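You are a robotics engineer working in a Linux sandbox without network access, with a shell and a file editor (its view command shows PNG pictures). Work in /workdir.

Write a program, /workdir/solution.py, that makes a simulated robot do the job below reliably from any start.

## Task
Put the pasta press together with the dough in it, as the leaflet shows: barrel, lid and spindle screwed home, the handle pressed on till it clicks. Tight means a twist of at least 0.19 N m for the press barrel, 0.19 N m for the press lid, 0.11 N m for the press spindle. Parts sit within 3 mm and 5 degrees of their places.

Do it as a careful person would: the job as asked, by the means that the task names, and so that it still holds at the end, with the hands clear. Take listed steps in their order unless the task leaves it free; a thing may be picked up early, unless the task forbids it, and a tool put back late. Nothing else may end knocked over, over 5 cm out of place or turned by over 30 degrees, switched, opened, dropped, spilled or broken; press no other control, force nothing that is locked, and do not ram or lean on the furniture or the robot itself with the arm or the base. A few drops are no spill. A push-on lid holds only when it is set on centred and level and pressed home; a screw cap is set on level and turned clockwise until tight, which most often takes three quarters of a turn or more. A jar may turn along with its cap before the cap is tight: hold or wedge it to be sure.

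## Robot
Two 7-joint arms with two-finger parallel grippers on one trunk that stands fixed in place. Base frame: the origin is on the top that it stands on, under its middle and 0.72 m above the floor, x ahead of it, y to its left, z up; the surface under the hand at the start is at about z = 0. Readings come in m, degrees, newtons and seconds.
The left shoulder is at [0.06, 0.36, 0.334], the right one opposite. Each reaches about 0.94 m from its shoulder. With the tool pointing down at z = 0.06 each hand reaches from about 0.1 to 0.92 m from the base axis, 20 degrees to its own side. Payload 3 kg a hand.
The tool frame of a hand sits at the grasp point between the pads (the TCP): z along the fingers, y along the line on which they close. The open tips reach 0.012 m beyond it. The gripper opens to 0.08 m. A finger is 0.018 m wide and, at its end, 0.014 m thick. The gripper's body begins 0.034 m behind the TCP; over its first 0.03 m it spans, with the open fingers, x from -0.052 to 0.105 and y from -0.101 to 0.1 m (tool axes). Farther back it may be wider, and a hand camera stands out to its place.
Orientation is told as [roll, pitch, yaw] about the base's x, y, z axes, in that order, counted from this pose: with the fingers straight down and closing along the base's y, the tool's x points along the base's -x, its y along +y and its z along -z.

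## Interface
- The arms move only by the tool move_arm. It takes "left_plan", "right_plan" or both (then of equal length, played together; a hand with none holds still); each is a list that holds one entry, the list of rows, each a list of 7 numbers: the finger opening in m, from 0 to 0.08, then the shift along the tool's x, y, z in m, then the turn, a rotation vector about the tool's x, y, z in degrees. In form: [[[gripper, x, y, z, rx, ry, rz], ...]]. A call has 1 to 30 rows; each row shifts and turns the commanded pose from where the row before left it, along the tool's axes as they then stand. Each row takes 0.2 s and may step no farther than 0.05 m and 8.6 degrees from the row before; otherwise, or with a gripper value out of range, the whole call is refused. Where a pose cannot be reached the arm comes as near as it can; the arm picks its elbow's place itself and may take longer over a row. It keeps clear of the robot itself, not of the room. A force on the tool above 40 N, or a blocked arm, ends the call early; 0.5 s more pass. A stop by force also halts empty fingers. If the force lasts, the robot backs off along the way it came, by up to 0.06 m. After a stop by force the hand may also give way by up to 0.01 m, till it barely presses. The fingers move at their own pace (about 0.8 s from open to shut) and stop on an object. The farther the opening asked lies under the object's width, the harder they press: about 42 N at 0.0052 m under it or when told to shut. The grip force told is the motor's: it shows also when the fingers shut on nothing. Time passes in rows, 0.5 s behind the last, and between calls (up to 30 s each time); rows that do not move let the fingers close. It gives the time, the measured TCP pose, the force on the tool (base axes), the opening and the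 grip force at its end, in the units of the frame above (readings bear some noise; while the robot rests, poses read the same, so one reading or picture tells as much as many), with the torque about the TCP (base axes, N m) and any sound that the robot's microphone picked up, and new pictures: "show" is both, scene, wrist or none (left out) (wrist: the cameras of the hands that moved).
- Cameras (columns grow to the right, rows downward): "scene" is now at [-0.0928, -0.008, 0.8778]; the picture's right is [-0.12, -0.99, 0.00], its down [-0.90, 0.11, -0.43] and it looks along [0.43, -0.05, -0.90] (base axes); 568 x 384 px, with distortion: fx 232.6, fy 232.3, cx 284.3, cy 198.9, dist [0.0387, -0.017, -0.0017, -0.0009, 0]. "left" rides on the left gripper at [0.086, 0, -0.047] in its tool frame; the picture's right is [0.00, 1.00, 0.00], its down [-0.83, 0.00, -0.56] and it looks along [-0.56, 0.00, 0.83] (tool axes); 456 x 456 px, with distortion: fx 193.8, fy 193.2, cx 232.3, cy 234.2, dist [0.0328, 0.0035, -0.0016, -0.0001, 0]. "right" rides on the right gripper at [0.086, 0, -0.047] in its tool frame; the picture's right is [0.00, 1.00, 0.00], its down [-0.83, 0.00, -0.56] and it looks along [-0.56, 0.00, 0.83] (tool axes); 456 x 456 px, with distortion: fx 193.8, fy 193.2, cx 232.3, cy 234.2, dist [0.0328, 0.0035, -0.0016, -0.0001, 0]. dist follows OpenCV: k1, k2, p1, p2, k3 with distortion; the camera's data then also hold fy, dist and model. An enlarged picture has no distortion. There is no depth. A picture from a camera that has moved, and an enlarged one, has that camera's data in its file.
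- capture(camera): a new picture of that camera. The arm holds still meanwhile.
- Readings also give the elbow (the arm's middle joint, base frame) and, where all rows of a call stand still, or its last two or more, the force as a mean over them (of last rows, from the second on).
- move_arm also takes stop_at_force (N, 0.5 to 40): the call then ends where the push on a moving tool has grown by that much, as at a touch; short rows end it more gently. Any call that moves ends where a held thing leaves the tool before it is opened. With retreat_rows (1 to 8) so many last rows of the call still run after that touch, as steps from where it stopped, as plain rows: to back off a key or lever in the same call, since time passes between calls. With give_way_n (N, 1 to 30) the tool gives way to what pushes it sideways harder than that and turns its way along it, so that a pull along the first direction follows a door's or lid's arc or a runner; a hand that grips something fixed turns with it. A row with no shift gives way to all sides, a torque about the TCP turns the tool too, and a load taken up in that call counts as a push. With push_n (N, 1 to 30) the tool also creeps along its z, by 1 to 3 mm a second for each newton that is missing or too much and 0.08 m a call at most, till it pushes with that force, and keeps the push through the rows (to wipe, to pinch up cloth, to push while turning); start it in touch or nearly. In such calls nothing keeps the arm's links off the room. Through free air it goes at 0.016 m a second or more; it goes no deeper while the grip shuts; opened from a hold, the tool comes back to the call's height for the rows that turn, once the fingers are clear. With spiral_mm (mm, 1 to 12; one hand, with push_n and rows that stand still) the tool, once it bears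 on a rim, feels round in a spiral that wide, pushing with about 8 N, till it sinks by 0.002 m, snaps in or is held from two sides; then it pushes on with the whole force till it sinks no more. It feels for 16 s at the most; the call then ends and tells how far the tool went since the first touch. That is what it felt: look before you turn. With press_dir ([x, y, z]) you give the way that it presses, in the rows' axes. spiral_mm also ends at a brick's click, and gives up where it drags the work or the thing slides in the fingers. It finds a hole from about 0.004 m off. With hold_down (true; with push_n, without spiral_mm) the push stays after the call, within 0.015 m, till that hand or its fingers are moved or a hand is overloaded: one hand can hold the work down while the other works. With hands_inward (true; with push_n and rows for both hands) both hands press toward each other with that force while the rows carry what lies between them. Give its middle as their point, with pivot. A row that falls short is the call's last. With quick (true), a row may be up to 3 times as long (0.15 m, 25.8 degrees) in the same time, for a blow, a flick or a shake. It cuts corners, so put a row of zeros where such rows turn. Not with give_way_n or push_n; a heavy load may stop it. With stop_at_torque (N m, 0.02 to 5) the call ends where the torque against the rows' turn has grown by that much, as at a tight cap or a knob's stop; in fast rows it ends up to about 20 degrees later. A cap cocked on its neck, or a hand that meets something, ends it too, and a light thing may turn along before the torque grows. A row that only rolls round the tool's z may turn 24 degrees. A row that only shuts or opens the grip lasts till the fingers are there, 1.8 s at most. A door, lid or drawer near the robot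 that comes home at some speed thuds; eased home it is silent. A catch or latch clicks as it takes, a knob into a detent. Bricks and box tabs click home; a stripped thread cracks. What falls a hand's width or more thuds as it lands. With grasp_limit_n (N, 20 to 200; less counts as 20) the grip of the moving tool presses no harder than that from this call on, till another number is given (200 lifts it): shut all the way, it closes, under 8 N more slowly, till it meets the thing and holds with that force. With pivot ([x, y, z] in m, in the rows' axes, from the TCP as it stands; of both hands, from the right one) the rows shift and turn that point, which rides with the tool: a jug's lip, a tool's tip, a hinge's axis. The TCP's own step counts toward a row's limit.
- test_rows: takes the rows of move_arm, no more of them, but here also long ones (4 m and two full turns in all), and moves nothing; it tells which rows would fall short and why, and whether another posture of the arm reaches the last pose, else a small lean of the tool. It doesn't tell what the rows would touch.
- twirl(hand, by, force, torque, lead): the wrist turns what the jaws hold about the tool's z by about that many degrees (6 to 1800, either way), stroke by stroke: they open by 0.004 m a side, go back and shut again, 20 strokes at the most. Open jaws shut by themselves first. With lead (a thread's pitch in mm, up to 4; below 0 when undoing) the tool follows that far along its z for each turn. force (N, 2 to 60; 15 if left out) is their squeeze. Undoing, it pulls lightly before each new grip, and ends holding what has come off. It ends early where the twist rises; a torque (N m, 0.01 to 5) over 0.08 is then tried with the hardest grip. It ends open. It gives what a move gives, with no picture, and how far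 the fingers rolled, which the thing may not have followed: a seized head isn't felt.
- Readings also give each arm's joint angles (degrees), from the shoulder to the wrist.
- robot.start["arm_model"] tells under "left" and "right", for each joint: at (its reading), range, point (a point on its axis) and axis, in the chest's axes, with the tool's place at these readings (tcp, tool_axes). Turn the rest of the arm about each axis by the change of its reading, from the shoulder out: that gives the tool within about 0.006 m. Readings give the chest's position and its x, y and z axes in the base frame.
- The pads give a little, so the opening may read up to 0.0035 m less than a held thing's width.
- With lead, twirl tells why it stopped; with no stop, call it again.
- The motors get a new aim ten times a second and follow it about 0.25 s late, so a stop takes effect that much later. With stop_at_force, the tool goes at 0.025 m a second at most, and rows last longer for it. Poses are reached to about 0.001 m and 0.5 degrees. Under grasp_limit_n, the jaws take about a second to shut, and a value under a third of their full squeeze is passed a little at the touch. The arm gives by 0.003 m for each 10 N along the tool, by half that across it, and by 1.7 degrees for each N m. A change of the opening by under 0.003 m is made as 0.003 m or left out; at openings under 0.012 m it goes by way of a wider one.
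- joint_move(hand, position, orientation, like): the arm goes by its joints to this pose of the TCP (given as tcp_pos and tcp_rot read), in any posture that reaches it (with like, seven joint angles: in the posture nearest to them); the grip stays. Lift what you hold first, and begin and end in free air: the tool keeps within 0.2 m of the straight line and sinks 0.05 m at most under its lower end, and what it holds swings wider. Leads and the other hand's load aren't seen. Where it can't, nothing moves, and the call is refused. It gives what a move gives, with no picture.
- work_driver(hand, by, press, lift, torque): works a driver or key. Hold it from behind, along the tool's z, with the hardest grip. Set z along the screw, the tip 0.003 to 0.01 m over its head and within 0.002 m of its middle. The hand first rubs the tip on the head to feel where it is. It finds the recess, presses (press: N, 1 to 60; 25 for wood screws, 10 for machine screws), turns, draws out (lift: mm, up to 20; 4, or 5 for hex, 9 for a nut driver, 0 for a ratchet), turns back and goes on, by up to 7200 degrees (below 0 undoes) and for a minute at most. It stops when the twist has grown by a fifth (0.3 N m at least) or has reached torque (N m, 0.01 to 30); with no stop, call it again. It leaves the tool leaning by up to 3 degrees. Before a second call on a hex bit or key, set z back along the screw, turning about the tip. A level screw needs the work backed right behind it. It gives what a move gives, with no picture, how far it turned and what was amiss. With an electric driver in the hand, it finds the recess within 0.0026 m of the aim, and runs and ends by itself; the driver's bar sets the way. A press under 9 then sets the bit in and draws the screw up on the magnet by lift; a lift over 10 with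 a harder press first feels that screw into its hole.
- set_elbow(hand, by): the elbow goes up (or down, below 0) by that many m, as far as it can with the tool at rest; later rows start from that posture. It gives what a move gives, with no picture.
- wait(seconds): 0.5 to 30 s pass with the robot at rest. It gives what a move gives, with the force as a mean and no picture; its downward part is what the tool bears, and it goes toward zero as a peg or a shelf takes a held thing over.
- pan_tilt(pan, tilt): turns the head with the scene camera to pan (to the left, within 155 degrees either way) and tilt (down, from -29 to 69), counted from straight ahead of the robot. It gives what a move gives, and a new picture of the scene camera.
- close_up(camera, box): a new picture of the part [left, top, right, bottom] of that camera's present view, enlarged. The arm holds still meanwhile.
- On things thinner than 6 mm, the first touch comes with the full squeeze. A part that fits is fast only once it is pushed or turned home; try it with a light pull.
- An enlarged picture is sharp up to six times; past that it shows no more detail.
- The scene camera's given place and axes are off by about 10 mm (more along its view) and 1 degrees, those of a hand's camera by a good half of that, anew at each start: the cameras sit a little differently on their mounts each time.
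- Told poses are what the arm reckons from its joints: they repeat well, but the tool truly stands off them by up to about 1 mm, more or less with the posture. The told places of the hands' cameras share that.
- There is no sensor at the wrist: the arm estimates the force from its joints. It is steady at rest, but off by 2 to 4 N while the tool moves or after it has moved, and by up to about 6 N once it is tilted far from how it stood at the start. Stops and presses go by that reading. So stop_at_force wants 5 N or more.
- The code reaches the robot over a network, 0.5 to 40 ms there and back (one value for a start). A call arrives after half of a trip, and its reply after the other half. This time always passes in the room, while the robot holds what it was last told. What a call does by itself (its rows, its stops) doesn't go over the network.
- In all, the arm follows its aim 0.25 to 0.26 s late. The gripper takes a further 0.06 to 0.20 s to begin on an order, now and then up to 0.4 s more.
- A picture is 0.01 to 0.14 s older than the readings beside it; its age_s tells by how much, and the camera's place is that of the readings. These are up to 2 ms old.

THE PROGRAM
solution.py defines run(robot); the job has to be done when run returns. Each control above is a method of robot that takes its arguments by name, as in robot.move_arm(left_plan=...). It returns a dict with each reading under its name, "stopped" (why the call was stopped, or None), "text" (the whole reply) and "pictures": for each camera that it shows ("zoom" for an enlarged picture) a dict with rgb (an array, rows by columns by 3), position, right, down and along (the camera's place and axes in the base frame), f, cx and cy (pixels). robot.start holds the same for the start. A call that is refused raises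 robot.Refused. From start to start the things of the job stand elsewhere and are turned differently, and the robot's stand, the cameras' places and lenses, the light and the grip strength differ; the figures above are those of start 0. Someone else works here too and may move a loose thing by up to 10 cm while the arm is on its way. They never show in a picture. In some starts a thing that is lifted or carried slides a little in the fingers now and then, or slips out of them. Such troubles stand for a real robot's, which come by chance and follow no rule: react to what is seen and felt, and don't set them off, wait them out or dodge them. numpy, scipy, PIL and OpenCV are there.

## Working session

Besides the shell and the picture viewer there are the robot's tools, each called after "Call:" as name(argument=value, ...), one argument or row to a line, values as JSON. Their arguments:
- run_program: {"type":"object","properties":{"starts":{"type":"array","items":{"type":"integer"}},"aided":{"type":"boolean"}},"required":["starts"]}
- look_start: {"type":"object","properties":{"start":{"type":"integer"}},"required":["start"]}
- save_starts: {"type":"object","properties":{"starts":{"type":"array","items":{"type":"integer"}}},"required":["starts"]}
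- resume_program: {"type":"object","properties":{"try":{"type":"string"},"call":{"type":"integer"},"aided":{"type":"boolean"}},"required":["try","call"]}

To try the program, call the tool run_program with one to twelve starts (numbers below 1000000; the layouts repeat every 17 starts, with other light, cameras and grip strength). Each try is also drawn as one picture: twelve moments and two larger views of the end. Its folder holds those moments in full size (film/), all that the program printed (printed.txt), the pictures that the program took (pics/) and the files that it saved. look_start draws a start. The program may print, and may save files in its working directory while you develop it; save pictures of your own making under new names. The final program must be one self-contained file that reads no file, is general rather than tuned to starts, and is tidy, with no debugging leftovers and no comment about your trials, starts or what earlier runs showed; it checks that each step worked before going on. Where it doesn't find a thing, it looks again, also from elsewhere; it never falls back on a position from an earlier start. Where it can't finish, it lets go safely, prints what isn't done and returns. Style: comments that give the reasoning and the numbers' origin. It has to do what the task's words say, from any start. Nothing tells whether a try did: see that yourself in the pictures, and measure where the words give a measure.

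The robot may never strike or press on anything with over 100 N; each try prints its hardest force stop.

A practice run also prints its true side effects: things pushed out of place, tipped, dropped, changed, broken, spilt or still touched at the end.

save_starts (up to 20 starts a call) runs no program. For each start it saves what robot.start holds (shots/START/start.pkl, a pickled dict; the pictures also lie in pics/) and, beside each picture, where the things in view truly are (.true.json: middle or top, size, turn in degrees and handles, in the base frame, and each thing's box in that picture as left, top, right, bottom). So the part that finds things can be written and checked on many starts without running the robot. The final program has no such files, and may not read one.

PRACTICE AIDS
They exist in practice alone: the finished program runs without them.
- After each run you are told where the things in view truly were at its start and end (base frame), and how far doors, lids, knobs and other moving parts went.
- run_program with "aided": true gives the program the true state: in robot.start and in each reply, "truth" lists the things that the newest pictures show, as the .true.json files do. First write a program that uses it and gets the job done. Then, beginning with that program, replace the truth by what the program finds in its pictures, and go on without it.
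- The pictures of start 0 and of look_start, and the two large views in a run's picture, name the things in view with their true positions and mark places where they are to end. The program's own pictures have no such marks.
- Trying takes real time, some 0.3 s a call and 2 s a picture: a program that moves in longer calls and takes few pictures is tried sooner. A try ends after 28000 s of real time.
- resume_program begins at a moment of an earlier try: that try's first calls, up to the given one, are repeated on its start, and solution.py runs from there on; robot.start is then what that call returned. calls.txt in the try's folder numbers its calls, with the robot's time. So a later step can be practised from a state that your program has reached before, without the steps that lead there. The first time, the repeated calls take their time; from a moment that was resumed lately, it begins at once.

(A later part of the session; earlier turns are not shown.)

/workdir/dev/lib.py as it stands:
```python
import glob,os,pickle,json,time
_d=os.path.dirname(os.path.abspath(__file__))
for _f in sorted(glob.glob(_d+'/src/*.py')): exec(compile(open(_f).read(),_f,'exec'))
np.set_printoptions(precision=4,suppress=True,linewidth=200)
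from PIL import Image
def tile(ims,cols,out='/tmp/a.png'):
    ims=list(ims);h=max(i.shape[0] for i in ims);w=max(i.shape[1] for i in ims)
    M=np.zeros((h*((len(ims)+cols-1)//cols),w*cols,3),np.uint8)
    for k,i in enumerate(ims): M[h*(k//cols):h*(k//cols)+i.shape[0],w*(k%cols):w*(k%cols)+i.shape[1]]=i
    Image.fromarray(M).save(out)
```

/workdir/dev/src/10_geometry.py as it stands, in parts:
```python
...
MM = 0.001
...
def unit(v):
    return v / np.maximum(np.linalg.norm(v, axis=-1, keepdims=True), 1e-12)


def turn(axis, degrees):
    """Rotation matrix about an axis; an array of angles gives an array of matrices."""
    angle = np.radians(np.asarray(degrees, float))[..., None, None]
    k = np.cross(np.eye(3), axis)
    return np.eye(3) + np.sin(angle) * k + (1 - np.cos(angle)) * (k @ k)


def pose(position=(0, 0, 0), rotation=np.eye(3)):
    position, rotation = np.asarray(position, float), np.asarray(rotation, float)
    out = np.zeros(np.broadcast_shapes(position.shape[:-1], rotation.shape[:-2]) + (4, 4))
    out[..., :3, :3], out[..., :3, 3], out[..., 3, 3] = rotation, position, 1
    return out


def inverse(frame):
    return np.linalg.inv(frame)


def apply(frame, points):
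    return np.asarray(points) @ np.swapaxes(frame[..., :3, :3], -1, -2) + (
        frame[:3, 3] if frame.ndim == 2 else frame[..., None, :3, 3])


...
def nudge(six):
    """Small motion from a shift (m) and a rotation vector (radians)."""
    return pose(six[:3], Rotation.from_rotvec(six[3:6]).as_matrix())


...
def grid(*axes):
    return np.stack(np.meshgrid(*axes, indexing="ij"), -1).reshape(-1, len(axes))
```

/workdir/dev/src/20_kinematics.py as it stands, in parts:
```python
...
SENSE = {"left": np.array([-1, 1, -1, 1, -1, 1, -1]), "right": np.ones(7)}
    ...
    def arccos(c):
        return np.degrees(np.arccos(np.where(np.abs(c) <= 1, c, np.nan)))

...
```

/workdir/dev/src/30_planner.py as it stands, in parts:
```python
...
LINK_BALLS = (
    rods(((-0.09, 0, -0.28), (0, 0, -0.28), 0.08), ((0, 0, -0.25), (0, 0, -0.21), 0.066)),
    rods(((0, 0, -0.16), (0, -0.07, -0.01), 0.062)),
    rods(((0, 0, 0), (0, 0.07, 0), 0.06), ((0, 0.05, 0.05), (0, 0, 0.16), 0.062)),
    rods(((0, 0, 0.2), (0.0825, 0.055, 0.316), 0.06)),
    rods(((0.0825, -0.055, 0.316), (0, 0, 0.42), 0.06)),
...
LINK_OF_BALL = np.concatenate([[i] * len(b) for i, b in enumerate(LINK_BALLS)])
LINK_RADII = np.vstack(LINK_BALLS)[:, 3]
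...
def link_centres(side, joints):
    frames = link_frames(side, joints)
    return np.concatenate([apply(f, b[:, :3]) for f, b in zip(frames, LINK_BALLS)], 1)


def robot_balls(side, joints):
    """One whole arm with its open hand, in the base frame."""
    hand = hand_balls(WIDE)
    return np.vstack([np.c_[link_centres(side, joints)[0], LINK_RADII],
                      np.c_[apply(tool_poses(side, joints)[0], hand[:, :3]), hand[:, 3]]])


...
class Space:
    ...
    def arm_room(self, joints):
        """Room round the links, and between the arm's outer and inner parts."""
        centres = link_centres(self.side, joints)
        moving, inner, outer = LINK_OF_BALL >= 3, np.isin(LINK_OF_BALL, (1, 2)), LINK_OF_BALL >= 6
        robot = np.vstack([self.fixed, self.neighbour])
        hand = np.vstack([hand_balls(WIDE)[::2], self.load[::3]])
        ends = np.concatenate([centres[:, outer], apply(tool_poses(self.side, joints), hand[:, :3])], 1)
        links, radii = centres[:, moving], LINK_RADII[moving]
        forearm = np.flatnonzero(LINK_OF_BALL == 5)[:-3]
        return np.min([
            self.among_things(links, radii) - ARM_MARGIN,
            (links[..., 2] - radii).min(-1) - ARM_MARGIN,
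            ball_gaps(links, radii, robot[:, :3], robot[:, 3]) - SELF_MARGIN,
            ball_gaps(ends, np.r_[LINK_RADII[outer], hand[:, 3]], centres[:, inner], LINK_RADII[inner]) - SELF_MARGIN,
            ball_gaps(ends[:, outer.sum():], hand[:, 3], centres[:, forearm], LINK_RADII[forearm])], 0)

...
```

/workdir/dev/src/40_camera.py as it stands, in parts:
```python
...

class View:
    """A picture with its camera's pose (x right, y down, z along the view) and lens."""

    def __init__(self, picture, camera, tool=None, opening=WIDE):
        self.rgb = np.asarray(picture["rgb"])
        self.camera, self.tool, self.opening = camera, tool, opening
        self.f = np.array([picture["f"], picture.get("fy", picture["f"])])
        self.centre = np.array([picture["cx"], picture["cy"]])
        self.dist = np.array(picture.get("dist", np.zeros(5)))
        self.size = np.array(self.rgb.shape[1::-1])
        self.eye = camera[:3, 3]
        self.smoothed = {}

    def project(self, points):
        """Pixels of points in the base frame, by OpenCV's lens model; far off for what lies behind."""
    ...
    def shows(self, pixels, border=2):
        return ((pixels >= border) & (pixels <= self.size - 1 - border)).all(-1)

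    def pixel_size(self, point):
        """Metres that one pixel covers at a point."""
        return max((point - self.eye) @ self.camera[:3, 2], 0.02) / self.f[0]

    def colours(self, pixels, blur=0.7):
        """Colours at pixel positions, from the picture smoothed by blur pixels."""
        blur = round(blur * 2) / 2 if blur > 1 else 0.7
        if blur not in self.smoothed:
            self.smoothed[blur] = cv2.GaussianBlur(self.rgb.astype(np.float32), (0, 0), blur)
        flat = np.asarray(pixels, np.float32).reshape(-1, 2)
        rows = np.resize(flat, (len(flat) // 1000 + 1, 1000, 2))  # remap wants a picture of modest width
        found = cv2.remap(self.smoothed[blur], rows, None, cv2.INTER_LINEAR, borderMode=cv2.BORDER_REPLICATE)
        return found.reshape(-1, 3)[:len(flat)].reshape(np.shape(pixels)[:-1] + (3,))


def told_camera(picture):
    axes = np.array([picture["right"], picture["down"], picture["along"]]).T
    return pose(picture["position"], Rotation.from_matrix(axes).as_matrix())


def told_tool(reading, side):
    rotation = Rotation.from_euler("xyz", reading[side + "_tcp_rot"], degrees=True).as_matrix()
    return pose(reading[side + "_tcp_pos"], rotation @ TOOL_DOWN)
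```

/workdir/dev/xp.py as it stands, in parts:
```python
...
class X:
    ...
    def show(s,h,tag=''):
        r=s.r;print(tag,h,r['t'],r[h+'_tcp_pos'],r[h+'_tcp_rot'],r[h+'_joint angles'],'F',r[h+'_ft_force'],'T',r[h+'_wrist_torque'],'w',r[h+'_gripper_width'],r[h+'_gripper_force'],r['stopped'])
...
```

```bash
cd /workdir/dev; cat > /tmp/t.py <<'E'
from lib import *
D=pickle.load(open('../runs/006_start0/log.pkl','rb'));L=D['log']
for side in ['left','right']:
  m=inverse(told_tool(D['start'],side))@told_camera(D['start']['pictures'][side]);print('start',m[:3,3]*1000)
  for e in [e for e in L if e['side']==side][::3]:
    m=inverse(told_tool(e['r'],side))@told_camera(e['pic'])
    w=told_tool(e['r'],side)[:3,:3]@(m[:3,3]-[0.0857,0,-0.0475])
    print(side,e['name'][:12],(m[:3,3]*1000).round(1),(w*1000).round(1),((e['zoom']['position']-e['pic']['position'])*1000).round(1),np.round(e['r'][side+'_tcp_rot']))
F=[e for e in L if e['name'].startswith('finger')]
ims=[e['zoom']['rgb'] for e in F[:3]+F[6:7]]
for s in (0,12):
  d=pickle.load(open(f'../shots/{s}/start.pkl','rb'));v=View(d['pictures']['scene'],told_camera(d['pictures']['scene']))
  im=v.rgb.copy()
  for side in ['left','right']:
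    for b in robot_balls(side,np.array(d[side+'_joint angles']))[:len(LINK_RADII)]:
        cv2.circle(im,tuple(v.project(b[:3]).round().astype(int).tolist()),2,(255,0,0),-1)
  ims.append(im)
tile([np.hstack(ims[:2]),np.hstack(ims[2:4])]+[cv2.resize(i,None,fx=1.6,fy=1.6) for i in ims[4:]],2)
E
./py /tmp/t.py
```

```text
start [ 85.0243  -1.5845 -46.7458]
left finger [ 84.8  -1.8 -47. ] [ 0.9 -1.8 -0.5] [0. 0. 0.] [-0. -0.  0.]
left finger [ 84.8  -1.8 -46.9] [ 0.9 -1.8 -0.6] [0. 0. 0.] [-0. -0.  0.]
left finger [ 84.7  -1.8 -47. ] [ 1.  -1.8 -0.5] [0. 0. 0.] [-0. -0.  0.]
left bronze pasta [ 86.1  -1.6 -47.1] [ 1.  -1.3 -0.6] [0. 0. 0.] [ -0. -25.  45.]
left press piston [ 86.5  -1.3 -47. ] [ 0.5 -1.3 -0.8] [0. 0. 0.] [ -0. -25.  45.]
left press piston [ 84.8  -0.3 -46. ] [ 0.9 -1.4 -0.7] [0.  0.  0.1] [  0. -35. -45.]
left press barrel [ 84.3   0.7 -47.5] [ 0.7 -1.3 -0.6] [0. 0. 0.] [ -0.  25. -90.]
left pasta dough [ 86.7  -0.6 -46.4] [ 0.6 -1.3 -0.6] [0. 0. 0.] [-0. 25. 90.]
left pasta dough [ 86.2   1.5 -46.7] [ 1.1 -1.  -1. ] [0. 0. 0.] [  -0.  -25. -135.]
left pasta press  [ 85.   -1.3 -46.9] [ 0.7 -1.3 -0.6] [0. 0. 0.] [0. 0. 0.]
left pasta press  [ 86.9  -0.8 -46.4] [ 0.8 -1.6 -0.5] [-0.1  0.   0.1] [ 0. 25. 90.]
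left pasta press  [ 86.5   1.2 -46.8] [ 0.8 -1.3 -0.6] [0. 0. 0.] [  0.   0. 180.]
left pasta press  [ 84.2   0.9 -47.7] [ 0.9 -1.4 -0.5] [0. 0. 0.] [  0.  25. -90.]
left press lid [ 85.   -1.2 -47. ] [ 0.7 -1.2 -0.4] [ 0.  -0.1  0. ] [-0.  0.  0.]
left press lid [ 85.9   1.1 -46.6] [ 0.6 -0.9 -0.9] [0. 0. 0.] [   0.  -25. -135.]
start [ 85.3   0.6 -48.4]
right finger [ 85.2   0.6 -48.5] [0.5 0.6 0.9] [0. 0. 0.] [-0. -0.  0.]
right finger [ 85.2   0.6 -48.6] [0.5 0.6 1. ] [0. 0. 0.] [-0. -0.  0.]
right finger [ 85.2   0.6 -48.5] [0.5 0.6 0.9] [0. 0. 0.] [-0. -0.  0.]
right press piston [ 85.3   0.4 -48.4] [0.4 0.4 0.9] [0. 0. 0.] [-0.  0. -0.]
right press piston [ 86.2  -0.7 -48.8] [0.5 0.6 1.3] [0. 0. 0.] [  0.   0. 180.]
right pasta press  [ 84.7  -0.  -48. ] [0.5 0.5 0.8] [0. 0. 0.] [ -0. -25.  45.]
right pasta press  [ 85.1  -0.8 -48.6] [0.6 0.5 1.3] [0. 0. 0.] [ -0. -35. 135.]
right pasta press  [ 86.    0.1 -48.4] [0.5 0.4 0.7] [0. 0. 0.] [   0.  -25. -135.]
right pasta press  [ 85.2   0.8 -48.1] [0.6 0.5 0.8] [0. 0. 0.] [ -0. -35. -45.]
right press spindl [ 85.1  -0.5 -48.4] [0.4 0.3 1.1] [0. 0. 0.] [ -0. -35. 135.]
right press spindl [ 86.7   0.4 -48.3] [0.4 0.6 1.1] [0.  0.1 0. ] [  0.  25. -90.]
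right press handle [ 85.9  -0.2 -48.6] [0.1 0.3 1. ] [0. 0. 0.] [-0. 25. 90.]
right press handle [ 86.5   0.3 -48.3] [0.3 0.4 1. ] [0. 0. 0.] [  0.  25. -90.]
right spindle hold [ 85.2  -0.6 -48.1] [0.4 0.4 0.8] [0. 0. 0.] [ -0. -35. 135.]
right spindle hold [ 86.8   0.6 -48.4] [0.6 0.6 1.2] [0. 0. 0.] [ -0.  25. -90.]
```

View /tmp/a.png

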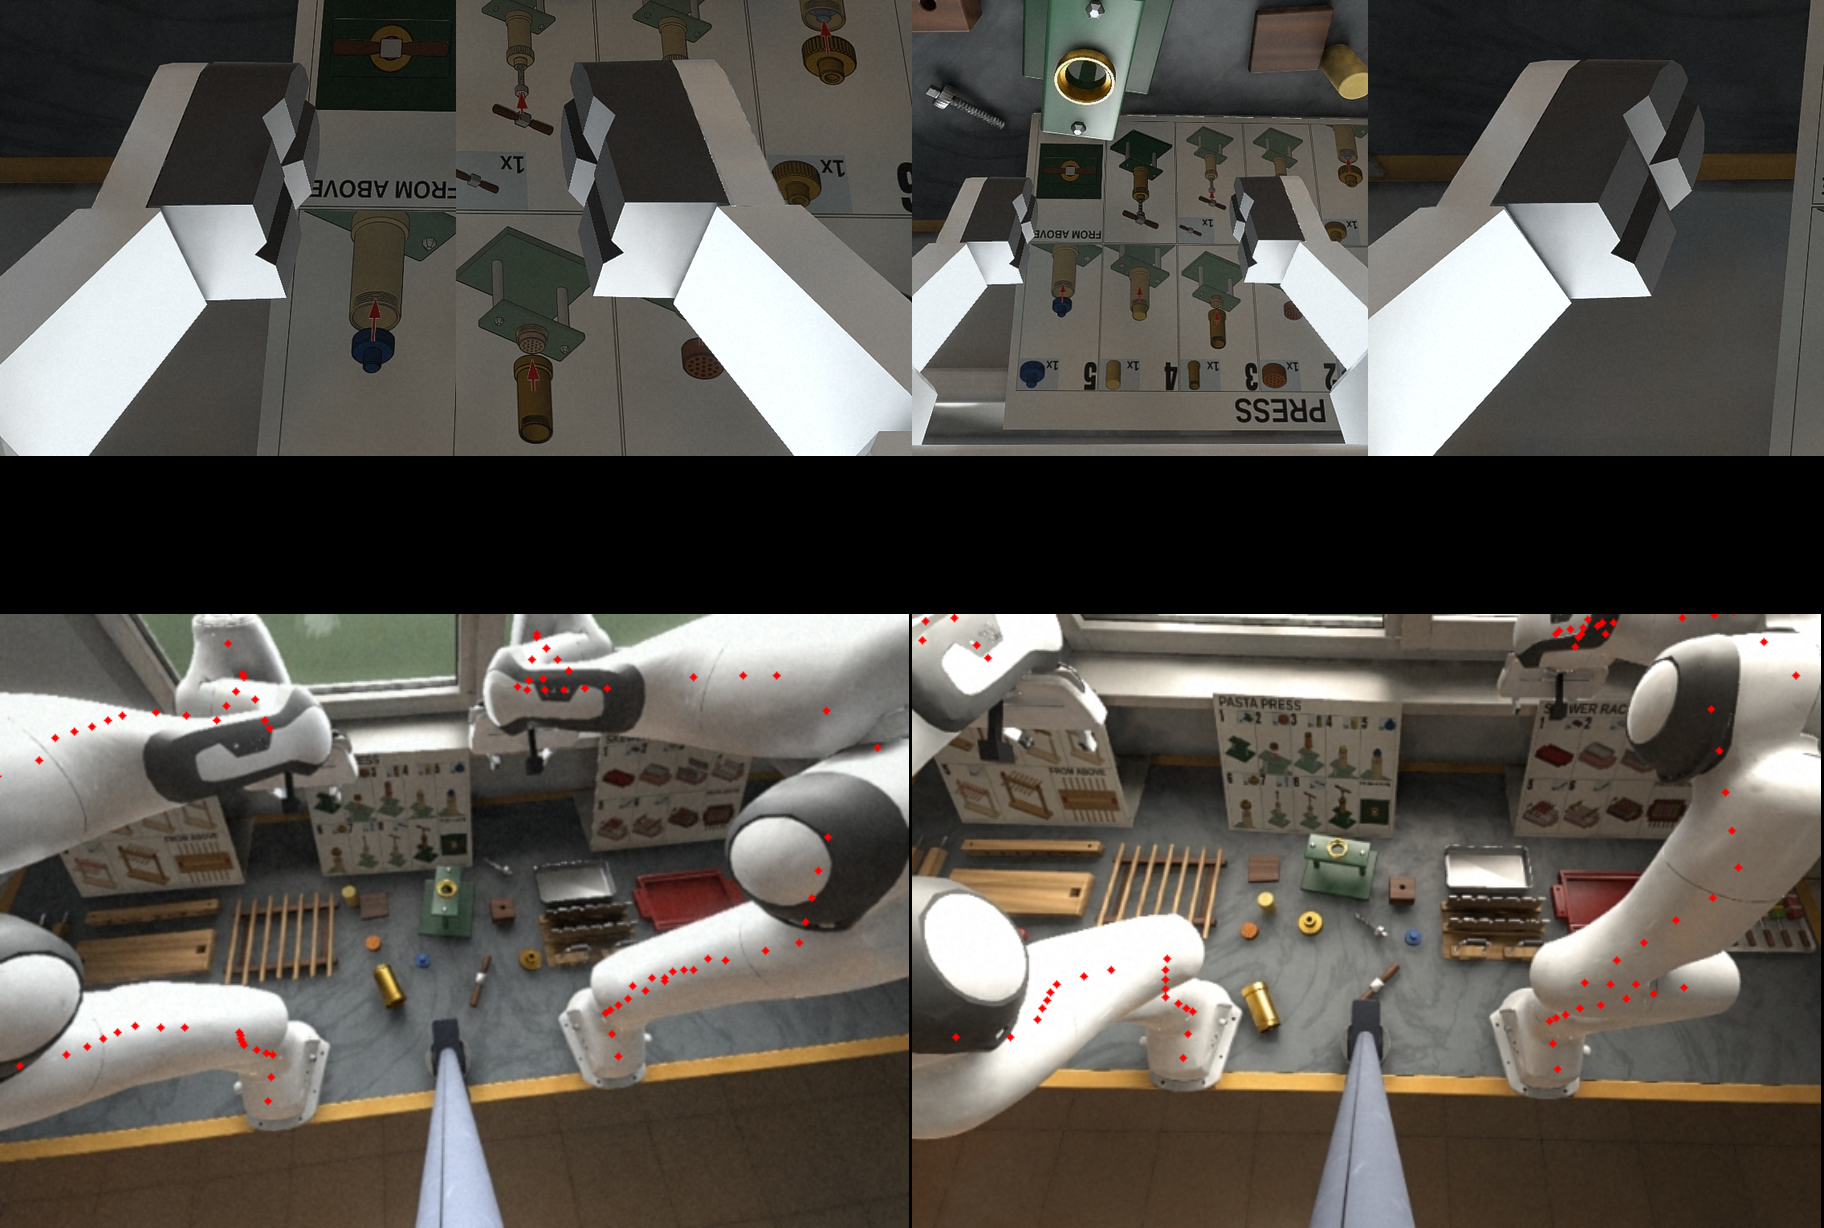

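```bash
cd /workdir/dev; python3 - <<'E'
import re
p='src/30_planner.py';s=open(p).read()
s=s.replace('''    return np.concatenate([apply(f, b[:, :3]) for f, b in zip(frames, LINK_BALLS)], 1)''','''    mirror = [1, SENSE[side][0], 1]  # the left arm is the right one's mirror image
    return np.concatenate([apply(f, b[:, :3] * mirror) for f, b in zip(frames, LINK_BALLS)], 1)''')
s=s.replace('''        moving, inner, outer = LINK_OF_BALL >= 3, np.isin(LINK_OF_BALL, (1, 2)), LINK_OF_BALL >= 6''','''        moving, inner, outer = LINK_OF_BALL >= 3, np.isin(LINK_OF_BALL, (1, 2)), LINK_OF_BALL >= 5''')
open(p,'w').write(s)
E
cat > src/50_shapes.py <<'E'
# -------------------------------------------------------------------- shapes
# A shape is a few solids, given in mm. A solid tells which points lie in it, and which
# edges an eye sees on it: their points and directions, and which of them are outline.

class Lathe:
    """A solid of revolution about z. Its profile (radius, z) runs from the bottom outward,
    up the outside and back inward over the top."""

    CELL = 0.2 * MM

    def __init__(self, profile, frame=np.eye(4)):
        self.profile, self.frame = np.array(profile, float) * MM, frame
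        self.low = self.profile[:, 1].min() - MM
        cells = (self.profile - [0, self.low]) / self.CELL
        self.section = np.zeros((cells.max(0).astype(int) + 6)[::-1], np.uint8)
        cv2.fillPoly(self.section, [cells.round().astype(np.int32)], 1)
        self.section = cv2.erode(self.section, np.ones((3, 3)))  # so that no edge hides itself
        radius = self.profile[:, 0].max()
        self.bounds = np.array([[-radius, -radius, self.low + MM], [radius, radius, self.profile[:, 1].max()]])
        along = unit(np.roll(self.profile, -1, 0) - self.profile)
        self.normals = np.c_[along[:, 1], -along[:, 0]]

    def holds(self, points):
        column = np.minimum(np.hypot(points[..., 0], points[..., 1]) / self.CELL, self.section.shape[1] - 1)
        row = np.clip((points[..., 2] - self.low) / self.CELL, 0, self.section.shape[0] - 1)
        return self.section[row.round().astype(int), column.round().astype(int)] > 0

    def edges(self, eye, step):
        found = []
        for i, (radius, z) in enumerate(self.profile):
            if radius > 0:
                angle = np.linspace(0, 2 * np.pi, int(2 * np.pi * radius / step) + 4, endpoint=False)
                out = np.c_[np.cos(angle), np.sin(angle), 0 * angle]
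                points = radius * out + z * Z
                facing = [((eye - points) * (r * out + h * Z)).sum(1) > 0 for r, h in self.normals[[i - 1, i]]]
                seen = facing[0] | facing[1]
                found.append((points[seen], np.cross(Z, out)[seen], (facing[0] ^ facing[1])[seen]))
            # The two lines along which the eye grazes the outer face that starts here.
            (r, h), end = self.normals[i], self.profile[(i + 1) % len(self.profile)]
            count = int(abs(end[1] - z) / step + 0.3)
            if r > 0.5 and count:
                cosine = (radius - h / r * (eye[2] - z)) / max(np.hypot(*eye[:2]), 1e-6)
                for sign in (-1, 1) if abs(cosine) < 1 else ():
                    angle = np.arctan2(eye[1], eye[0]) + sign * np.arccos(cosine)
                    out = np.array([np.cos(angle), np.sin(angle), 0])
                    found.append(line(radius * out + z * Z, end[0] * out + end[1] * Z, count, True))
        return found


class Block:
    """A box between two corners; rounded edges stand back from the sharp ones by inset."""

    def __init__(self, low, high, inset=0.0, frame=np.eye(4)):
        self.bounds, self.inset, self.frame = np.array([low, high], float) * MM, inset * MM, frame

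    def holds(self, points):
        skin = self.inset + 0.2 * MM
        return ((points > self.bounds[0] + skin) & (points < self.bounds[1] - skin)).all(-1)

    def edges(self, eye, step):
        found, inner = [], self.bounds + [[self.inset], [-self.inset]]
        for along, ends in itertools.product(range(3), itertools.product((0, 1), repeat=2)):
            across = [(along + 1) % 3, (along + 2) % 3]
            facing = [(eye[k] > self.bounds[e, k]) == e for k, e in zip(across, ends)]
            if any(facing):
                both = inner.copy()
                both[:, across] = inner[list(ends), across]
                count = int((both[1, along] - both[0, along]) / step) + 1
                found.append(line(*both, count, not all(facing)))
        return found


def line(start, end, count, outline):
    share = (np.arange(count)[:, None] + 0.5) / count
    return start + share * (end - start), np.tile(unit(end - start), (count, 1)), np.full(count, outline)


class Shape:
    def __init__(self, *solids):
        self.solids = solids
        corners = np.vstack([apply(s.frame, grid(*s.bounds.T)) for s in solids])
        self.bounds = np.array([corners.min(0), corners.max(0)])
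        self.middle = self.bounds.mean(0)
        self.reach = np.linalg.norm(np.ptp(self.bounds, axis=0)) / 2

    def holds(self, points):
        return np.any([s.holds(apply(inverse(s.frame), points)) for s in self.solids], 0)

    def hides(self, points, eye):
        """Which of the points does the shape hide from the eye?"""
        toward = unit(eye - points)
        # Steps of 0.3 mm at first, for an edge's own lip, and longer ones farther off.
        steps = 0.5 * MM + np.linspace(0.02, 1, 45) ** 1.7 * min(2 * self.reach, 0.12)
        return self.holds(points[:, None] + steps[:, None] * toward[:, None]).any(1)

    def edges(self, eye, step):
        """Points, directions and outline flags of the edges in sight, in the shape's frame."""
        found = [(apply(s.frame, p), d @ s.frame[:3, :3].T, o)
                 for s in self.solids for p, d, o in s.edges(apply(inverse(s.frame), eye), step)]
        points, directions, outline = (np.concatenate(column) for column in zip(*found))
        seen = ~self.hides(points, eye)
        return points[seen], directions[seen], outline[seen]

    def cloud(self, step=4 * MM):
        """Points that fill the shape, for keeping clear of it."""
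        clouds = []
        for s in self.solids:
            points = grid(*[np.linspace(a + MM / 2, b - MM / 2, int((b - a) / step) + 2) for a, b in s.bounds.T])
            rims = [p for eye in (*np.eye(3), *-np.eye(3)) for p, _, _ in s.edges(eye, step)]
            clouds.append(apply(s.frame, np.vstack([points[s.holds(points)], *rims])))
        cloud = np.vstack(clouds)
        return cloud[np.unique((cloud / step * 1.5).round(), axis=0, return_index=True)[1]]


E
cat > src/55_fitting.py <<'E'
# ------------------------------------------------- fitting shapes to pictures

EDGE_STEP = 14.0  # grey levels: a step this high counts as half an edge; the top's marbling stays under it


def edge_strength(view, pixels, normals, offsets, blur):
    """How much of an edge there is (0 to 1) at offsets along each point's normal."""
    along = normals[:, ::-1] * [1, -1]
    spots = pixels[:, None] + offsets[:, None] * normals[:, None]
    half = max(blur, 1.0) * normals[:, None]
    step = np.mean([view.colours(spots + aside + half, blur) - view.colours(spots + aside - half, blur)
                    for aside in np.array([-1.5, 0, 1.5])[:, None, None, None] * blur * along[:, None]], 0)
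    return 1.5 * np.linalg.norm(step, axis=-1) / np.sqrt(3) / EDGE_STEP


def saturated(strength):
    return strength ** 2 / (1 + strength ** 2)


def edges_in(view, shape, at, step, hidden=None):
    """A shape's edge points that a picture shows: in the base frame, as pixels with their
    normals, and with their weights (an outline is surer to show than a crease)."""
    points, directions, outline = shape.edges(apply(inverse(at), view.eye), step)
    points, directions = apply(at, points), directions @ at[:3, :3].T
    pixels = view.project(points)
    along = view.project(points + 0.1 * MM * directions) - pixels
    seen = view.shows(pixels) & (np.linalg.norm(along, axis=1) * view.pixel_size(at[:3, 3]) > 0.02 * MM)
    if hidden is not None:
        seen &= ~hidden(view, points)
    return points[seen], pixels[seen], unit(along[seen])[:, ::-1] * [1, -1], np.where(outline[seen], 1.0, 0.4)


def edge_peaks(view, pixels, normals, reach, blur):
    """The edges within reach (pixels) along each normal: their offsets and worth, (n, m) each."""
    spacing = max(blur, 1.0) / 2
    offsets = np.arange(-int(reach / spacing) - 1, int(reach / spacing) + 2) * spacing
    strength = edge_strength(view, pixels, normals, offsets, blur)
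    before, middle, after = strength[:, :-2], strength[:, 1:-1], strength[:, 2:]
    peak = (middle > before) & (middle >= after)
    exact = (before - after) / np.minimum(before - 2 * middle + after, -1e-6) / 2
    return offsets[1:-1] + spacing * np.clip(exact, -0.5, 0.5), saturated(middle) * peak


def pulled(offsets, worth, expected, spread):
    """Where the edges near the expected offsets draw each point, and how firmly (0 to 1)."""
    share = worth * np.exp(-0.5 * ((offsets - expected[:, None]) / spread) ** 2)
    total = share.sum(1)
    return (share * offsets).sum(1) / np.maximum(total, 1e-9), total / (total + 0.25)


E
cat > ba.py <<'E'
from lib import *
from scipy.optimize import least_squares
D=pickle.load(open('../runs/006_start0/log.pkl','rb'));L=D['log']
NOM=pose([0.0857,0,-0.0475],Rotation.from_matrix([[0,-0.827,-0.5622],[1,0,0],[0,-0.5622,0.827]]).as_matrix())
def draw(view,shape,at,scale=1.0,hidden=None,im=None):
    if im is None: im=cv2.resize(view.rgb,None,fx=scale,fy=scale,interpolation=cv2.INTER_CUBIC)
    p,px,n,w=edges_in(view,shape,at,5*view.pixel_size(at[:3,3])/scale,hidden)
    for u,k in zip((px+.5)*scale-.5,w): cv2.circle(im,(int(round(u[0])),int(round(u[1]))),1 if scale>1.2 else 0,(255,0,0) if k==1 else (0,255,255),-1)
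    return im
def rz(name,side_mount,at,rr,zz,sel=None):
    "edge evidence for circles (r,z) about the axis of at"
    S=np.zeros((len(zz),len(rr)));N=0
    for e in L:
        if e['name']!=name: continue
        v=View(e['zoom'],told_tool(e['r'],e['side'])@side_mount[e['side']])
        a=np.radians(np.arange(0,360,4));out=np.c_[np.cos(a),np.sin(a),0*a]
        G=grid(zz,rr)*MM;P=apply(at,(G[:,None,1:]*out+G[:,None,:1]*Z).reshape(-1,3));Tn=np.tile(np.cross(Z,out),(len(G),1))@at[:3,:3].T
        px=v.project(P);n=unit(v.project(P+1e-4*Tn)-px)[:,::-1]*[1,-1]
        s=saturated(1.5*np.linalg.norm(v.colours(px+n*.7)-v.colours(px-n*.7),axis=1)/1.73/14)*v.shows(px)
        S+=s.reshape(len(zz),len(rr),-1).mean(2);N+=1
    return S/N
E
cat > /tmp/t.py <<'E'
from ba import *
# coarse: detect ring top circle centre in each view by 2D search, then BA
def ring(p): return Shape(Lathe([(0,100),(p[0],100),(p[0],110),(p[1],110),(p[1],103),(0,103)]))
def piston(p): return Shape(Lathe([(0,0),(18,0),(19,1),(19,p[0]-1),(18,p[0]),(8,p[0]),(8,25),(7,26),(0,26)]))
T={t['name']:t for t in D['start']['truth']}
ims=[]
for side in ['left','right']:
  for n,sh in [('pasta press stand',ring([23,20])),('press piston',piston([10]))]:
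    for e in [e for e in L if e['name']==n and e['side']==side][:3:2]:
        v=View(e['zoom'],told_tool(e['r'],side)@NOM);ims.append(draw(v,sh,pose([*T[n]['centre'][:2],0])))
tile(ims,4)
E
./py /tmp/t.py
```

```text
(no output)
```

View /tmp/a.png

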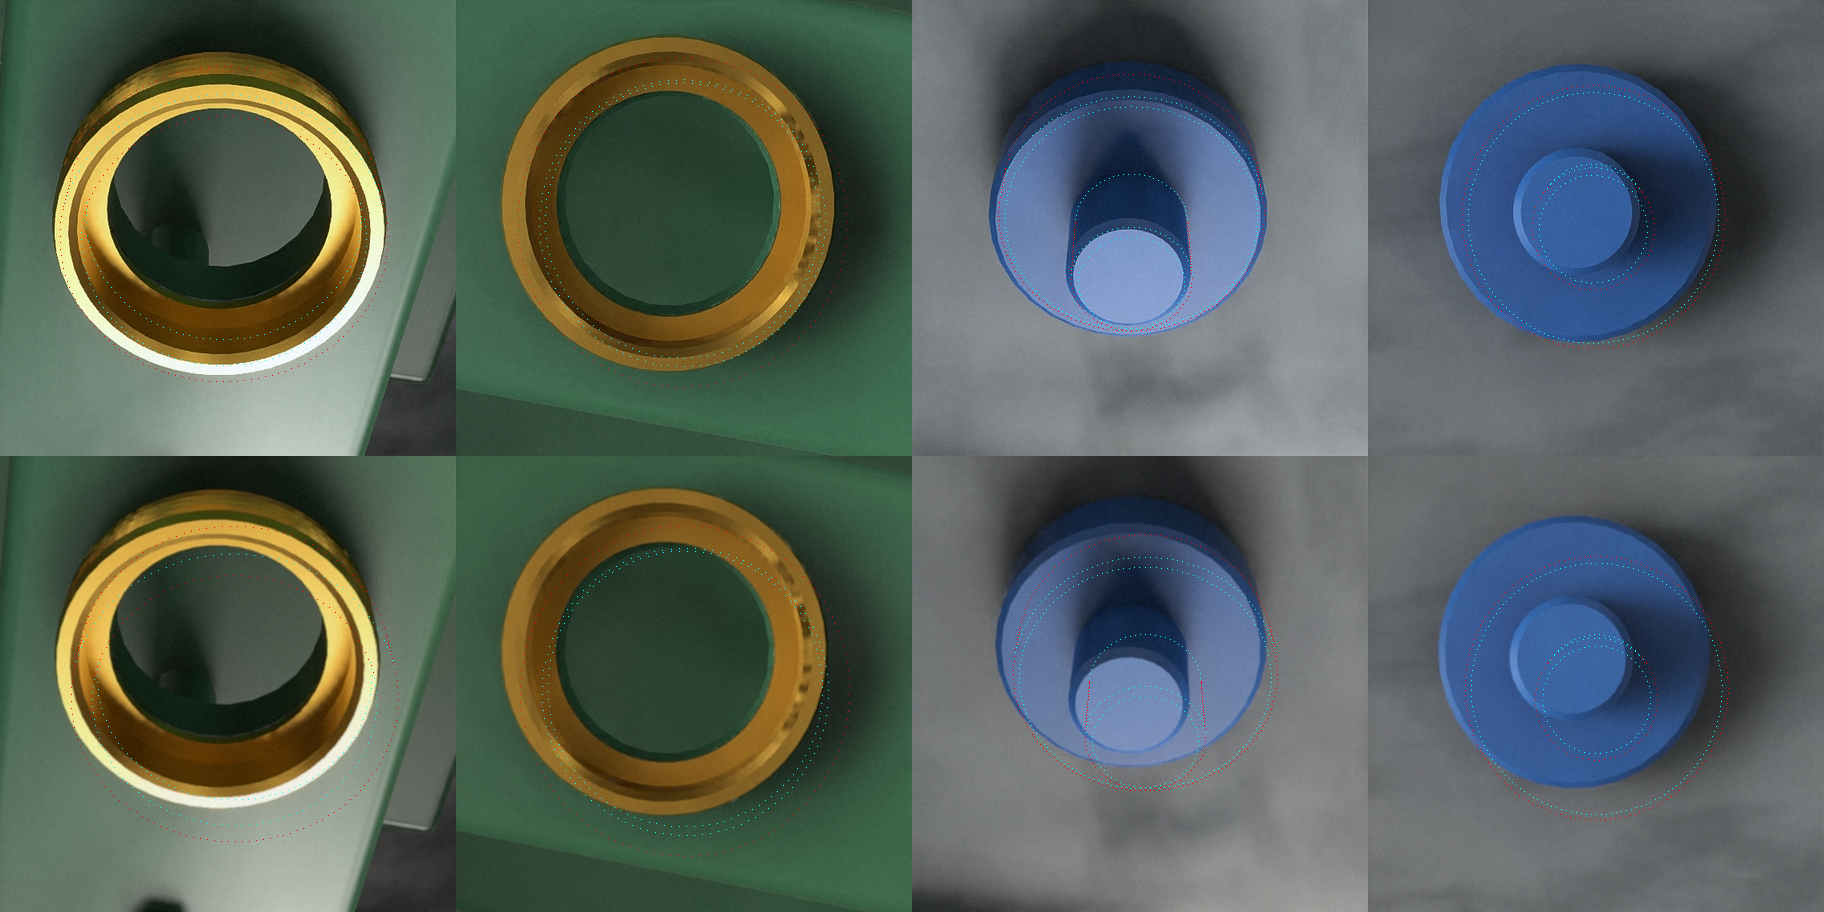

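```bash
cd /workdir/dev; cat >> src/55_fitting.py <<'E'
def outline_scores(view, shape, poses, slack, hidden=None, count=120):
    """How well a picture's edges agree with a shape at each of many like poses (about 0 for
    none, up to 1), forgiving errors of slack m. The first pose settles which edges show."""
    size = view.pixel_size(apply(poses[0], shape.middle))
    points, _, normals, weights = edges_in(view, shape, poses[0], max(shape.reach / 14, 2 * size), hidden)
    if len(points) < 8:
        return np.zeros(len(poses))
    some = np.linspace(0, len(points) - 1, min(count, len(points))).astype(int)
    pixels = view.project(apply(poses, apply(inverse(poses[0]), points[some])))
    x, y = normals[some].T
    agreement = sampled(view.edge_field(slack / size), pixels) * np.c_[x * x - y * y, 2 * x * y]
    return (agreement.sum(-1) * view.shows(pixels)) @ weights[some] / weights[some].sum()


def twisted(at, middle, six):
    """The pose moved by a shift and a small turn about a point, both in base axes."""
    return pose(middle) @ nudge(six) @ pose(-middle) @ at


def refine(view, shape, at, freedom, reach, hidden=None):
    """Draw a shape's edges onto the picture's from up to reach m off. Each row of freedom is a
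    motion (shift, turn about the shape's middle) of the size that is to be expected.
    Gives the pose and the share of its edges that the picture then bears out."""
    moved = np.zeros(len(freedom))
    middle = apply(at, shape.middle)
    size = view.pixel_size(middle)
    stages = max(int(np.log2(max(reach / size / 2.5, 1)) + 2.5), 2)
    for span in np.geomspace(max(reach / size, 2.5), 2.5, stages):
        blur = max(0.7, span / 6)
        points, pixels, normals, weights = edges_in(view, shape, at, max(shape.reach / 30, 2 * size), hidden)
        if len(points) < 12:
            return at, 0.0
        offsets, worth = edge_peaks(view, pixels, normals, span, blur)
        slopes = np.array([((view.project(points + 0.01 * (f[:3] + np.cross(f[3:], points - middle))) - pixels)
                            * normals).sum(1) / 0.01 for f in freedom]).T
        step = np.zeros(len(freedom))
        for spread in np.geomspace(span / 2, max(span / 5, 0.7), 6):
            target, firm = pulled(offsets, worth, slopes @ step, spread)
            # Neighbouring points err alike: all of them together count as 40 measurements.
            weighted = slopes.T * weights * firm * 40 / len(points) / spread ** 2
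            step = np.linalg.solve(weighted @ slopes + np.eye(len(freedom)), weighted @ target - moved)
        at, moved = twisted(at, middle, step @ freedom), moved + step
        middle = apply(at, shape.middle)
    near = np.abs(offsets - (slopes @ step)[:, None]) < max(1.2, 0.25 * MM / size)
    return at, float((worth * near).max(1) @ weights / weights.sum())


def freedom_of(shifts=(), turns=()):
    """Rows for refine from (direction, m) and (axis, degrees) pairs."""
    return np.array([[*(d * np.asarray(v)), 0, 0, 0] for v, d in shifts]
                    + [[0, 0, 0, *(np.radians(d) * np.asarray(v))] for v, d in turns])


E
python3 - <<'E'
p='src/40_camera.py';s=open(p).read()
i=s.index('    def colours(');j=s.index('def told_camera')
s=s[:i]+'''    def smoothed(self, blur):
        blur = round(blur * 2) / 2 if blur > 1 else 0.7
        if blur not in self.kept:
            self.kept[blur] = cv2.GaussianBlur(self.rgb.astype(np.float32), (0, 0), blur)
        return self.kept[blur]

    def colours(self, pixels, blur=0.7):
        """Colours at pixel positions, from the picture smoothed by blur pixels."""
        return sampled(self.smoothed(blur), pixels)

    def edge_field(self, slack):
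        """At each pixel, how much of an edge lies within slack pixels (0 to 1), times the cosine
        and sine of twice its direction: light on dark and dark on light then count alike."""
        slack = max(round(slack * 2) / 2, 1)
        if ("edges", slack) not in self.kept:
            blur = max(0.7, slack / 2)
            gx, gy = (cv2.Sobel(self.smoothed(blur), -1, *d) / 8 for d in ((1, 0), (0, 1)))
            doubled = np.dstack([(gx * gx - gy * gy).mean(2), (2 * gx * gy).mean(2)])
            strength = np.sqrt((gx * gx + gy * gy).mean(2))
            field = doubled * (saturated(3 * max(blur, 1) * strength / EDGE_STEP) / (strength ** 2 + 1e-6))[..., None]
            self.kept["edges", slack] = cv2.GaussianBlur(field, (0, 0), slack / 2)
        return self.kept["edges", slack]


def sampled(image, pixels):
    flat = np.asarray(pixels, np.float32).reshape(-1, 2)
    rows = np.resize(flat, (len(flat) // 1000 + 1, 1000, 2))  # remap wants a picture of modest width
    found = cv2.remap(image, rows, None, cv2.INTER_LINEAR, borderMode=cv2.BORDER_REPLICATE)
    return found.reshape((-1,) + image.shape[2:])[:len(flat)].reshape(np.shape(pixels)[:-1] + image.shape[2:])


def saturated(strength):
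    return strength ** 2 / (1 + strength ** 2)


'''+s[j:]
s=s.replace("self.smoothed = {}","self.kept = {}")
s=s.replace("class View:","EDGE_STEP = 14.0  # grey levels: a step this high counts as half an edge; the top's marbling stays under it\n\n\nclass View:")
open(p,'w').write(s)
p='src/55_fitting.py';s=open(p).read()
s=s.replace("EDGE_STEP = 14.0  # grey levels: a step this high counts as half an edge; the top's marbling stays under it\n\n\n","")
s=s.replace('''def saturated(strength):
    return strength ** 2 / (1 + strength ** 2)


''','')
open(p,'w').write(s)
E
cat >> ba.py <<'E'
T={t['name']:t for t in D['start']['truth']}
def tilted(t):
    return pose(t['centre'],turn(Z,t['yaw'])@turn(Y,t['tilt']))
def corr(v,sh,at,coarse,reach):
    "per-view free fit, then the edge correspondences in the shape's frame"
    if coarse:
        cx,cy=v.camera[:3,0],v.camera[:3,1];G=grid(*[np.arange(-coarse,coarse+1e-6,0.0005)]*2);G=np.vstack([[0,0],G])
        poses=pose(G[:,:1]*cx+G[:,1:]*cy)@at
        at=poses[np.argmax(outline_scores(v,sh,poses,0.0008))]
    at,q=refine(v,sh,at,freedom_of([(a,0.003) for a in np.eye(3)]),reach)
    p,px,n,w=edges_in(v,sh,at,0.0012)
    off,worth=edge_peaks(v,px,n,4,0.7);t,firm=pulled(off,worth,np.zeros(len(p)),1.5)
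    return apply(inverse(at),p),px+t[:,None]*n,n,w*firm,q,at
def basis(profile,p):
    "weights of the profile's vertices for lathe points"
    P=np.array(profile,float)*MM;rzp=np.c_[np.hypot(p[:,0],p[:,1]),p[:,2]];A=P;B=np.roll(P,-1,0)
    s=np.clip(((rzp[:,None]-A)*(B-A)).sum(-1)/np.maximum(((B-A)**2).sum(-1),1e-12),0,1)
    d=np.linalg.norm(A+s[...,None]*(B-A)-rzp[:,None],axis=-1);k=d.argmin(1);W=np.zeros((len(p),len(P)));r=np.arange(len(p))
    W[r,k]=1-s[r,k];W[r,(k+1)%len(P)]+=s[r,k];return W
def adjust(objs,mounts,fitmount=True,rounds=3,coarse=0.007,usecam=False):
    "objs: name -> dict(f=profile function, p=params, at=pose, free=twists)"
    for rnd in range(rounds):
        data=[]
        for e in L:
            if e['name'] not in objs: continue
            o=objs[e['name']];tool=told_tool(e['r'],e['side'])
            if usecam: tool[:3,3]=e['zoom']['position']-tool[:3,:3]@NOM[:3,3]
            v=View(e['zoom'],tool@mounts[e['side']])
            prof=o['f'](o['p']);p,t,n,w,q,_=corr(v,Shape(Lathe(prof)),o['at'],coarse if rnd==0 else 0,0.0008)
            data.append((e,v,tool,basis(prof,p),unit(p*[1,1,0]),t,n,np.sqrt(w),q))
        names=list(objs)
        def unpack(x):
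            m={s:mounts[s]@nudge(x[6*i:6*i+6]*MM*np.array([1,1,1,10,10,10])*fitmount) for i,s in enumerate(['left','right'])};k=15;O={}
            for n in names:
                o=objs[n];a=len(o['p']);b=len(o['free'])
                O[n]=(o['p']+x[k:k+a],twisted(o['at'],o['at'][:3,3],x[k+a:k+a+b]@o['free']));k+=a+b
            return m,O,x[12:15]*MM,k
        def res(x,per=False):
            m,O,off,_=unpack(x);out=[]
            for e,v,tool,W,rad,t,n,w,q in data:
                p,at=O[e['name']];rzp=W@(np.array(objs[e['name']]['f'](p))*MM)
                v.camera=pose(off*(1 if e['side']=='left' else -1)/2)@tool@m[e['side']];v.eye=v.camera[:3,3]
                out.append(((v.project(apply(at,rzp[:,:1]*rad+rzp[:,1:]*Z))-t)*n).sum(1)*w*v.pixel_size(at[:3,3])/MM)
            return out if per else np.concatenate(out+[x*0.03])
        k=unpack(np.zeros(500))[3]
        r=least_squares(res,np.zeros(k),loss='soft_l1',f_scale=0.3);per=res(r.x,True)
        m,O,off,_=unpack(r.x);mounts.update(m)
        for n in names: objs[n]['p'],objs[n]['at']=O[n]
    print('rms',np.sqrt(np.mean(np.concatenate(per)**2)),'left-right',off*1000)
    print('rms per view',np.round([np.sqrt(np.mean(a**2)) for a in per],2));print('q',np.round([d[-1] for d in data],2))
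    for n in names: print(n,objs[n]['p'].round(2),objs[n]['at'][:3,3],objs[n]['at'][:3,2])
    for s in mounts: d=inverse(NOM)@mounts[s];print(s,mounts[s][:3,3]*1000,Rotation.from_matrix(d[:3,:3]).as_rotvec(degrees=True))
XY=freedom_of([(X,MM),(Y,MM)])
E
cat > /tmp/t.py <<'E'
from ba import *
objs={'pasta press stand':dict(f=lambda p:[(p[5],p[7]),(p[0],p[7]),(p[0],110-p[1]),(p[0]-p[1],110),(p[2]+p[3],110),(p[2],110-p[3]),(p[2],p[4]),(p[5],p[4]),(p[5],p[6])],p=np.array([23.5,1,19.8,1.2,103,16,102,101.]),at=pose([.389,-.037,0]),free=XY),
'press piston':dict(f=lambda p:[(0,0),(19-p[1],0),(19,p[1]),(19,p[0]-p[1]),(19-p[1],p[0]),(p[2],p[0]),(p[2],26-p[3]),(p[2]-p[3],26),(0,26)],p=np.array([10,1,8,1.]),at=pose([.247,.04,0]),free=XY),
'bronze pasta die':dict(f=lambda p:[(0,0),(p[0]-p[1],0),(p[0],p[1]),(p[0],16-p[1]),(p[0]-p[1],16),(0,16)],p=np.array([19,.8]),at=pose([.307,.162,0]),free=XY)}
import copy
for usecam in (True,False):
    o=copy.deepcopy(objs);mounts={'left':NOM,'right':NOM}
    adjust(o,mounts,rounds=5,usecam=usecam)
pickle.dump((o,mounts),open('cal0.pkl','wb'))
E
time ./py /tmp/t.py
```

```text
rms 0.2714090760414473 left-right [-0.619   1.6118  1.2019]
rms per view [0.11 0.08 0.11 0.25 0.22 0.41 0.17 0.15 0.33 0.2  0.12 0.22 0.12 0.12 0.17 0.14 0.25 0.2  0.13 0.22 0.65 0.23 0.26 0.48 0.3  0.31 0.19]
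q [0.21 0.78 0.72 0.73 0.32 0.19 0.72 0.83 0.26 0.21 0.69 0.58 0.68 0.68 0.72 0.67 0.18 0.31 0.16 0.78 0.35 0.58 0.46 0.36 0.65 0.59 0.68]
pasta press stand [ 22.69   0.41  19.42   1.02 101.93  15.9  101.82 101.48] [ 0.3904 -0.0374  0.    ] [0. 0. 1.]
press piston [11.92  0.81  7.92  0.85] [0.2484 0.0396 0.    ] [0. 0. 1.]
bronze pasta die [18.9   1.03] [0.3079 0.1623 0.    ] [0. 0. 1.]
left [ 79.0715   4.0672 -44.6842] [ 0.8339 -1.3206  0.8401]
right [ 80.1064  -0.9855 -49.0629] [ 0.0558  1.2482 -0.8695]
rms 0.15952248869737198 left-right [-0.6024  0.1048 -0.3821]
rms per view [0.16 0.15 0.06 0.27 0.08 0.16 0.19 0.17 0.29 0.18 0.14 0.18 0.14 0.11 0.25 0.12 0.2  0.14 0.09 0.15 0.12 0.13 0.13 0.12 0.11 0.11 0.14]
q [0.81 0.77 0.8  0.77 0.75 0.63 0.74 0.87 0.79 0.62 0.77 0.71 0.75 0.65 0.81 0.71 0.72 0.68 0.52 0.83 0.73 0.66 0.73 0.63 0.72 0.63 0.75]
pasta press stand [ 22.56   0.29  19.33   1.06 102.15  15.85 102.06 101.9 ] [ 0.3898 -0.0371  0.    ] [0. 0. 1.]
press piston [12.18  1.01  7.91  0.96] [0.248  0.0403 0.    ] [0. 0. 1.]
bronze pasta die [18.95  1.11] [0.3069 0.1621 0.    ] [0. 0. 1.]
left [ 79.0175   2.21   -44.2432] [ 0.6946 -0.5953  0.474 ]
right [ 78.9921   2.1686 -49.0902] [ 0.4719  0.1212 -0.2366]Traceback (most recent call last):
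  File "/tmp/t.py", line 9, in <module>
    pickle.dump((o,mounts),open('cal0.pkl','wb'))
    ~~~~~~~~~~~^^^^^^^^^^^^^^^^^^^^^^^^^^^^^^^^^^
_pickle.PicklingError: Can't pickle <function <lambda> at 0x7f006f72b2e0>: attribute lookup <lambda> on __main__ failed

real	0m18.651s
user	0m28.917s
sys	0m0.527s
```

```bash
cd /workdir/dev; cat > /tmp/t.py <<'E'
from ba import *
mounts={'left':pose(np.array([79.0175,2.21,-44.2432])*MM,NOM[:3,:3]@Rotation.from_rotvec([0.6946,-0.5953,0.474],degrees=True).as_matrix()),
'right':pose(np.array([78.9921,2.1686,-49.0902])*MM,NOM[:3,:3]@Rotation.from_rotvec([0.4719,0.1212,-0.2366],degrees=True).as_matrix())}
pickle.dump(mounts,open('mounts0.pkl','wb'))
def axisfree(at): 
    side=unit(np.cross(at[:3,2],Z));return freedom_of([(a,MM) for a in np.eye(3)],[(Z,1),(side,1)])
def lying(name,h,yaw):
    t=T[name];a=turn(Z,yaw)@turn(Y,t['tilt']);return pose(np.array(t['centre'])-a[:,2]*h/2,a)
b=lying('press barrel',.095,20);sp=lying('press spindle',.094,117-90+180)
print(b,sp)
objs={'press barrel':dict(f=lambda p:[(p[5],0),(p[0]-.6,0),(p[0],.6),(p[0],p[1]),(p[2],p[3]),(p[2],p[4]),(p[6],p[4]+1),(p[6],94),(p[6]-1,95),(p[7]+1,95),(p[7],94),(p[7],p[8]),(p[5],p[8])],p=np.array([27,14,23.5,16,84,23.3,22.6,19.5,11.]),at=b,free=axisfree(b)),
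'pasta dough':dict(f=lambda p:[(0,0),(p[0]-p[1],0),(p[0],p[1]),(p[0],50-p[1]),(p[0]-p[1],50),(0,50)],p=np.array([17.5,1.5]),at=pose([.444,.216,0]),free=XY),
'press lid':dict(f=lambda p:[(0,0),(p[0],0),(p[0],p[1]-p[6]),(p[0]-p[6],p[1]),(p[2],p[1]),(p[2],34-p[3]),(p[2]-p[3],34),(p[4]+p[5],34),(p[4],34-p[5]),(p[4],15),(0,15)],p=np.array([27.3,20,12,1,6.2,1.2,1.]),at=pose([.218,-.228,0]),free=XY)}
adjust(objs,mounts,fitmount=False,rounds=6,coarse=0.003)
ims=[]
for n,ks in [('press barrel',(0,1,2)),('press lid',(0,1,3)),('pasta dough',(0,1))]:
    for k in ks:
        e=[e for e in L if e['name']==n][k];v=View(e['zoom'],told_tool(e['r'],e['side'])@mounts[e['side']])
        ims.append(draw(v,Shape(Lathe(objs[n]['f'](objs[n]['p']))),objs[n]['at']))
tile(ims,4)
E
time ./py /tmp/t.py
```

```text
[[-0.0492 -0.342   0.9384  0.1394]
 [-0.0179  0.9397  0.3416  0.1088]
 [-0.9986  0.     -0.0523  0.0285]
 [ 0.      0.      0.      1.    ]] [[-0.0931  0.454  -0.8861  0.5466]
 [-0.0475 -0.891  -0.4515 -0.1708]
 [-0.9945  0.      0.1045  0.0061]
 [ 0.      0.      0.      1.    ]]
rms 0.21498747048683647 left-right [ 0.0067  0.0041 -0.0168]
rms per view [0.14 0.13 0.22 0.21 0.35 0.37 0.2  0.2  0.18 0.14 0.37 0.16 0.33 0.17 0.14]
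q [0.72 0.74 0.66 0.65 0.62 0.8  0.66 0.76 0.77 0.79 0.77 0.57 0.61 0.37 0.43]
press barrel [27.03 13.54 23.39 16.19 84.9  23.3  23.49 20.06 11.  ] [0.1392 0.1088 0.0272] [ 0.9387  0.3418 -0.0449]
pasta dough [17.3   1.37] [0.4445 0.2166 0.    ] [0. 0. 1.]
press lid [27.26 19.88 12.46  0.22  6.53  0.97  0.83] [ 0.2185 -0.2286  0.    ] [0. 0. 1.]
left [ 79.0175   2.21   -44.2432] [ 0.6946 -0.5953  0.474 ]
right [ 78.9921   2.1686 -49.0902] [ 0.4719  0.1212 -0.2366]
real	0m5.471s
user	0m7.951s
sys	0m0.191s
```

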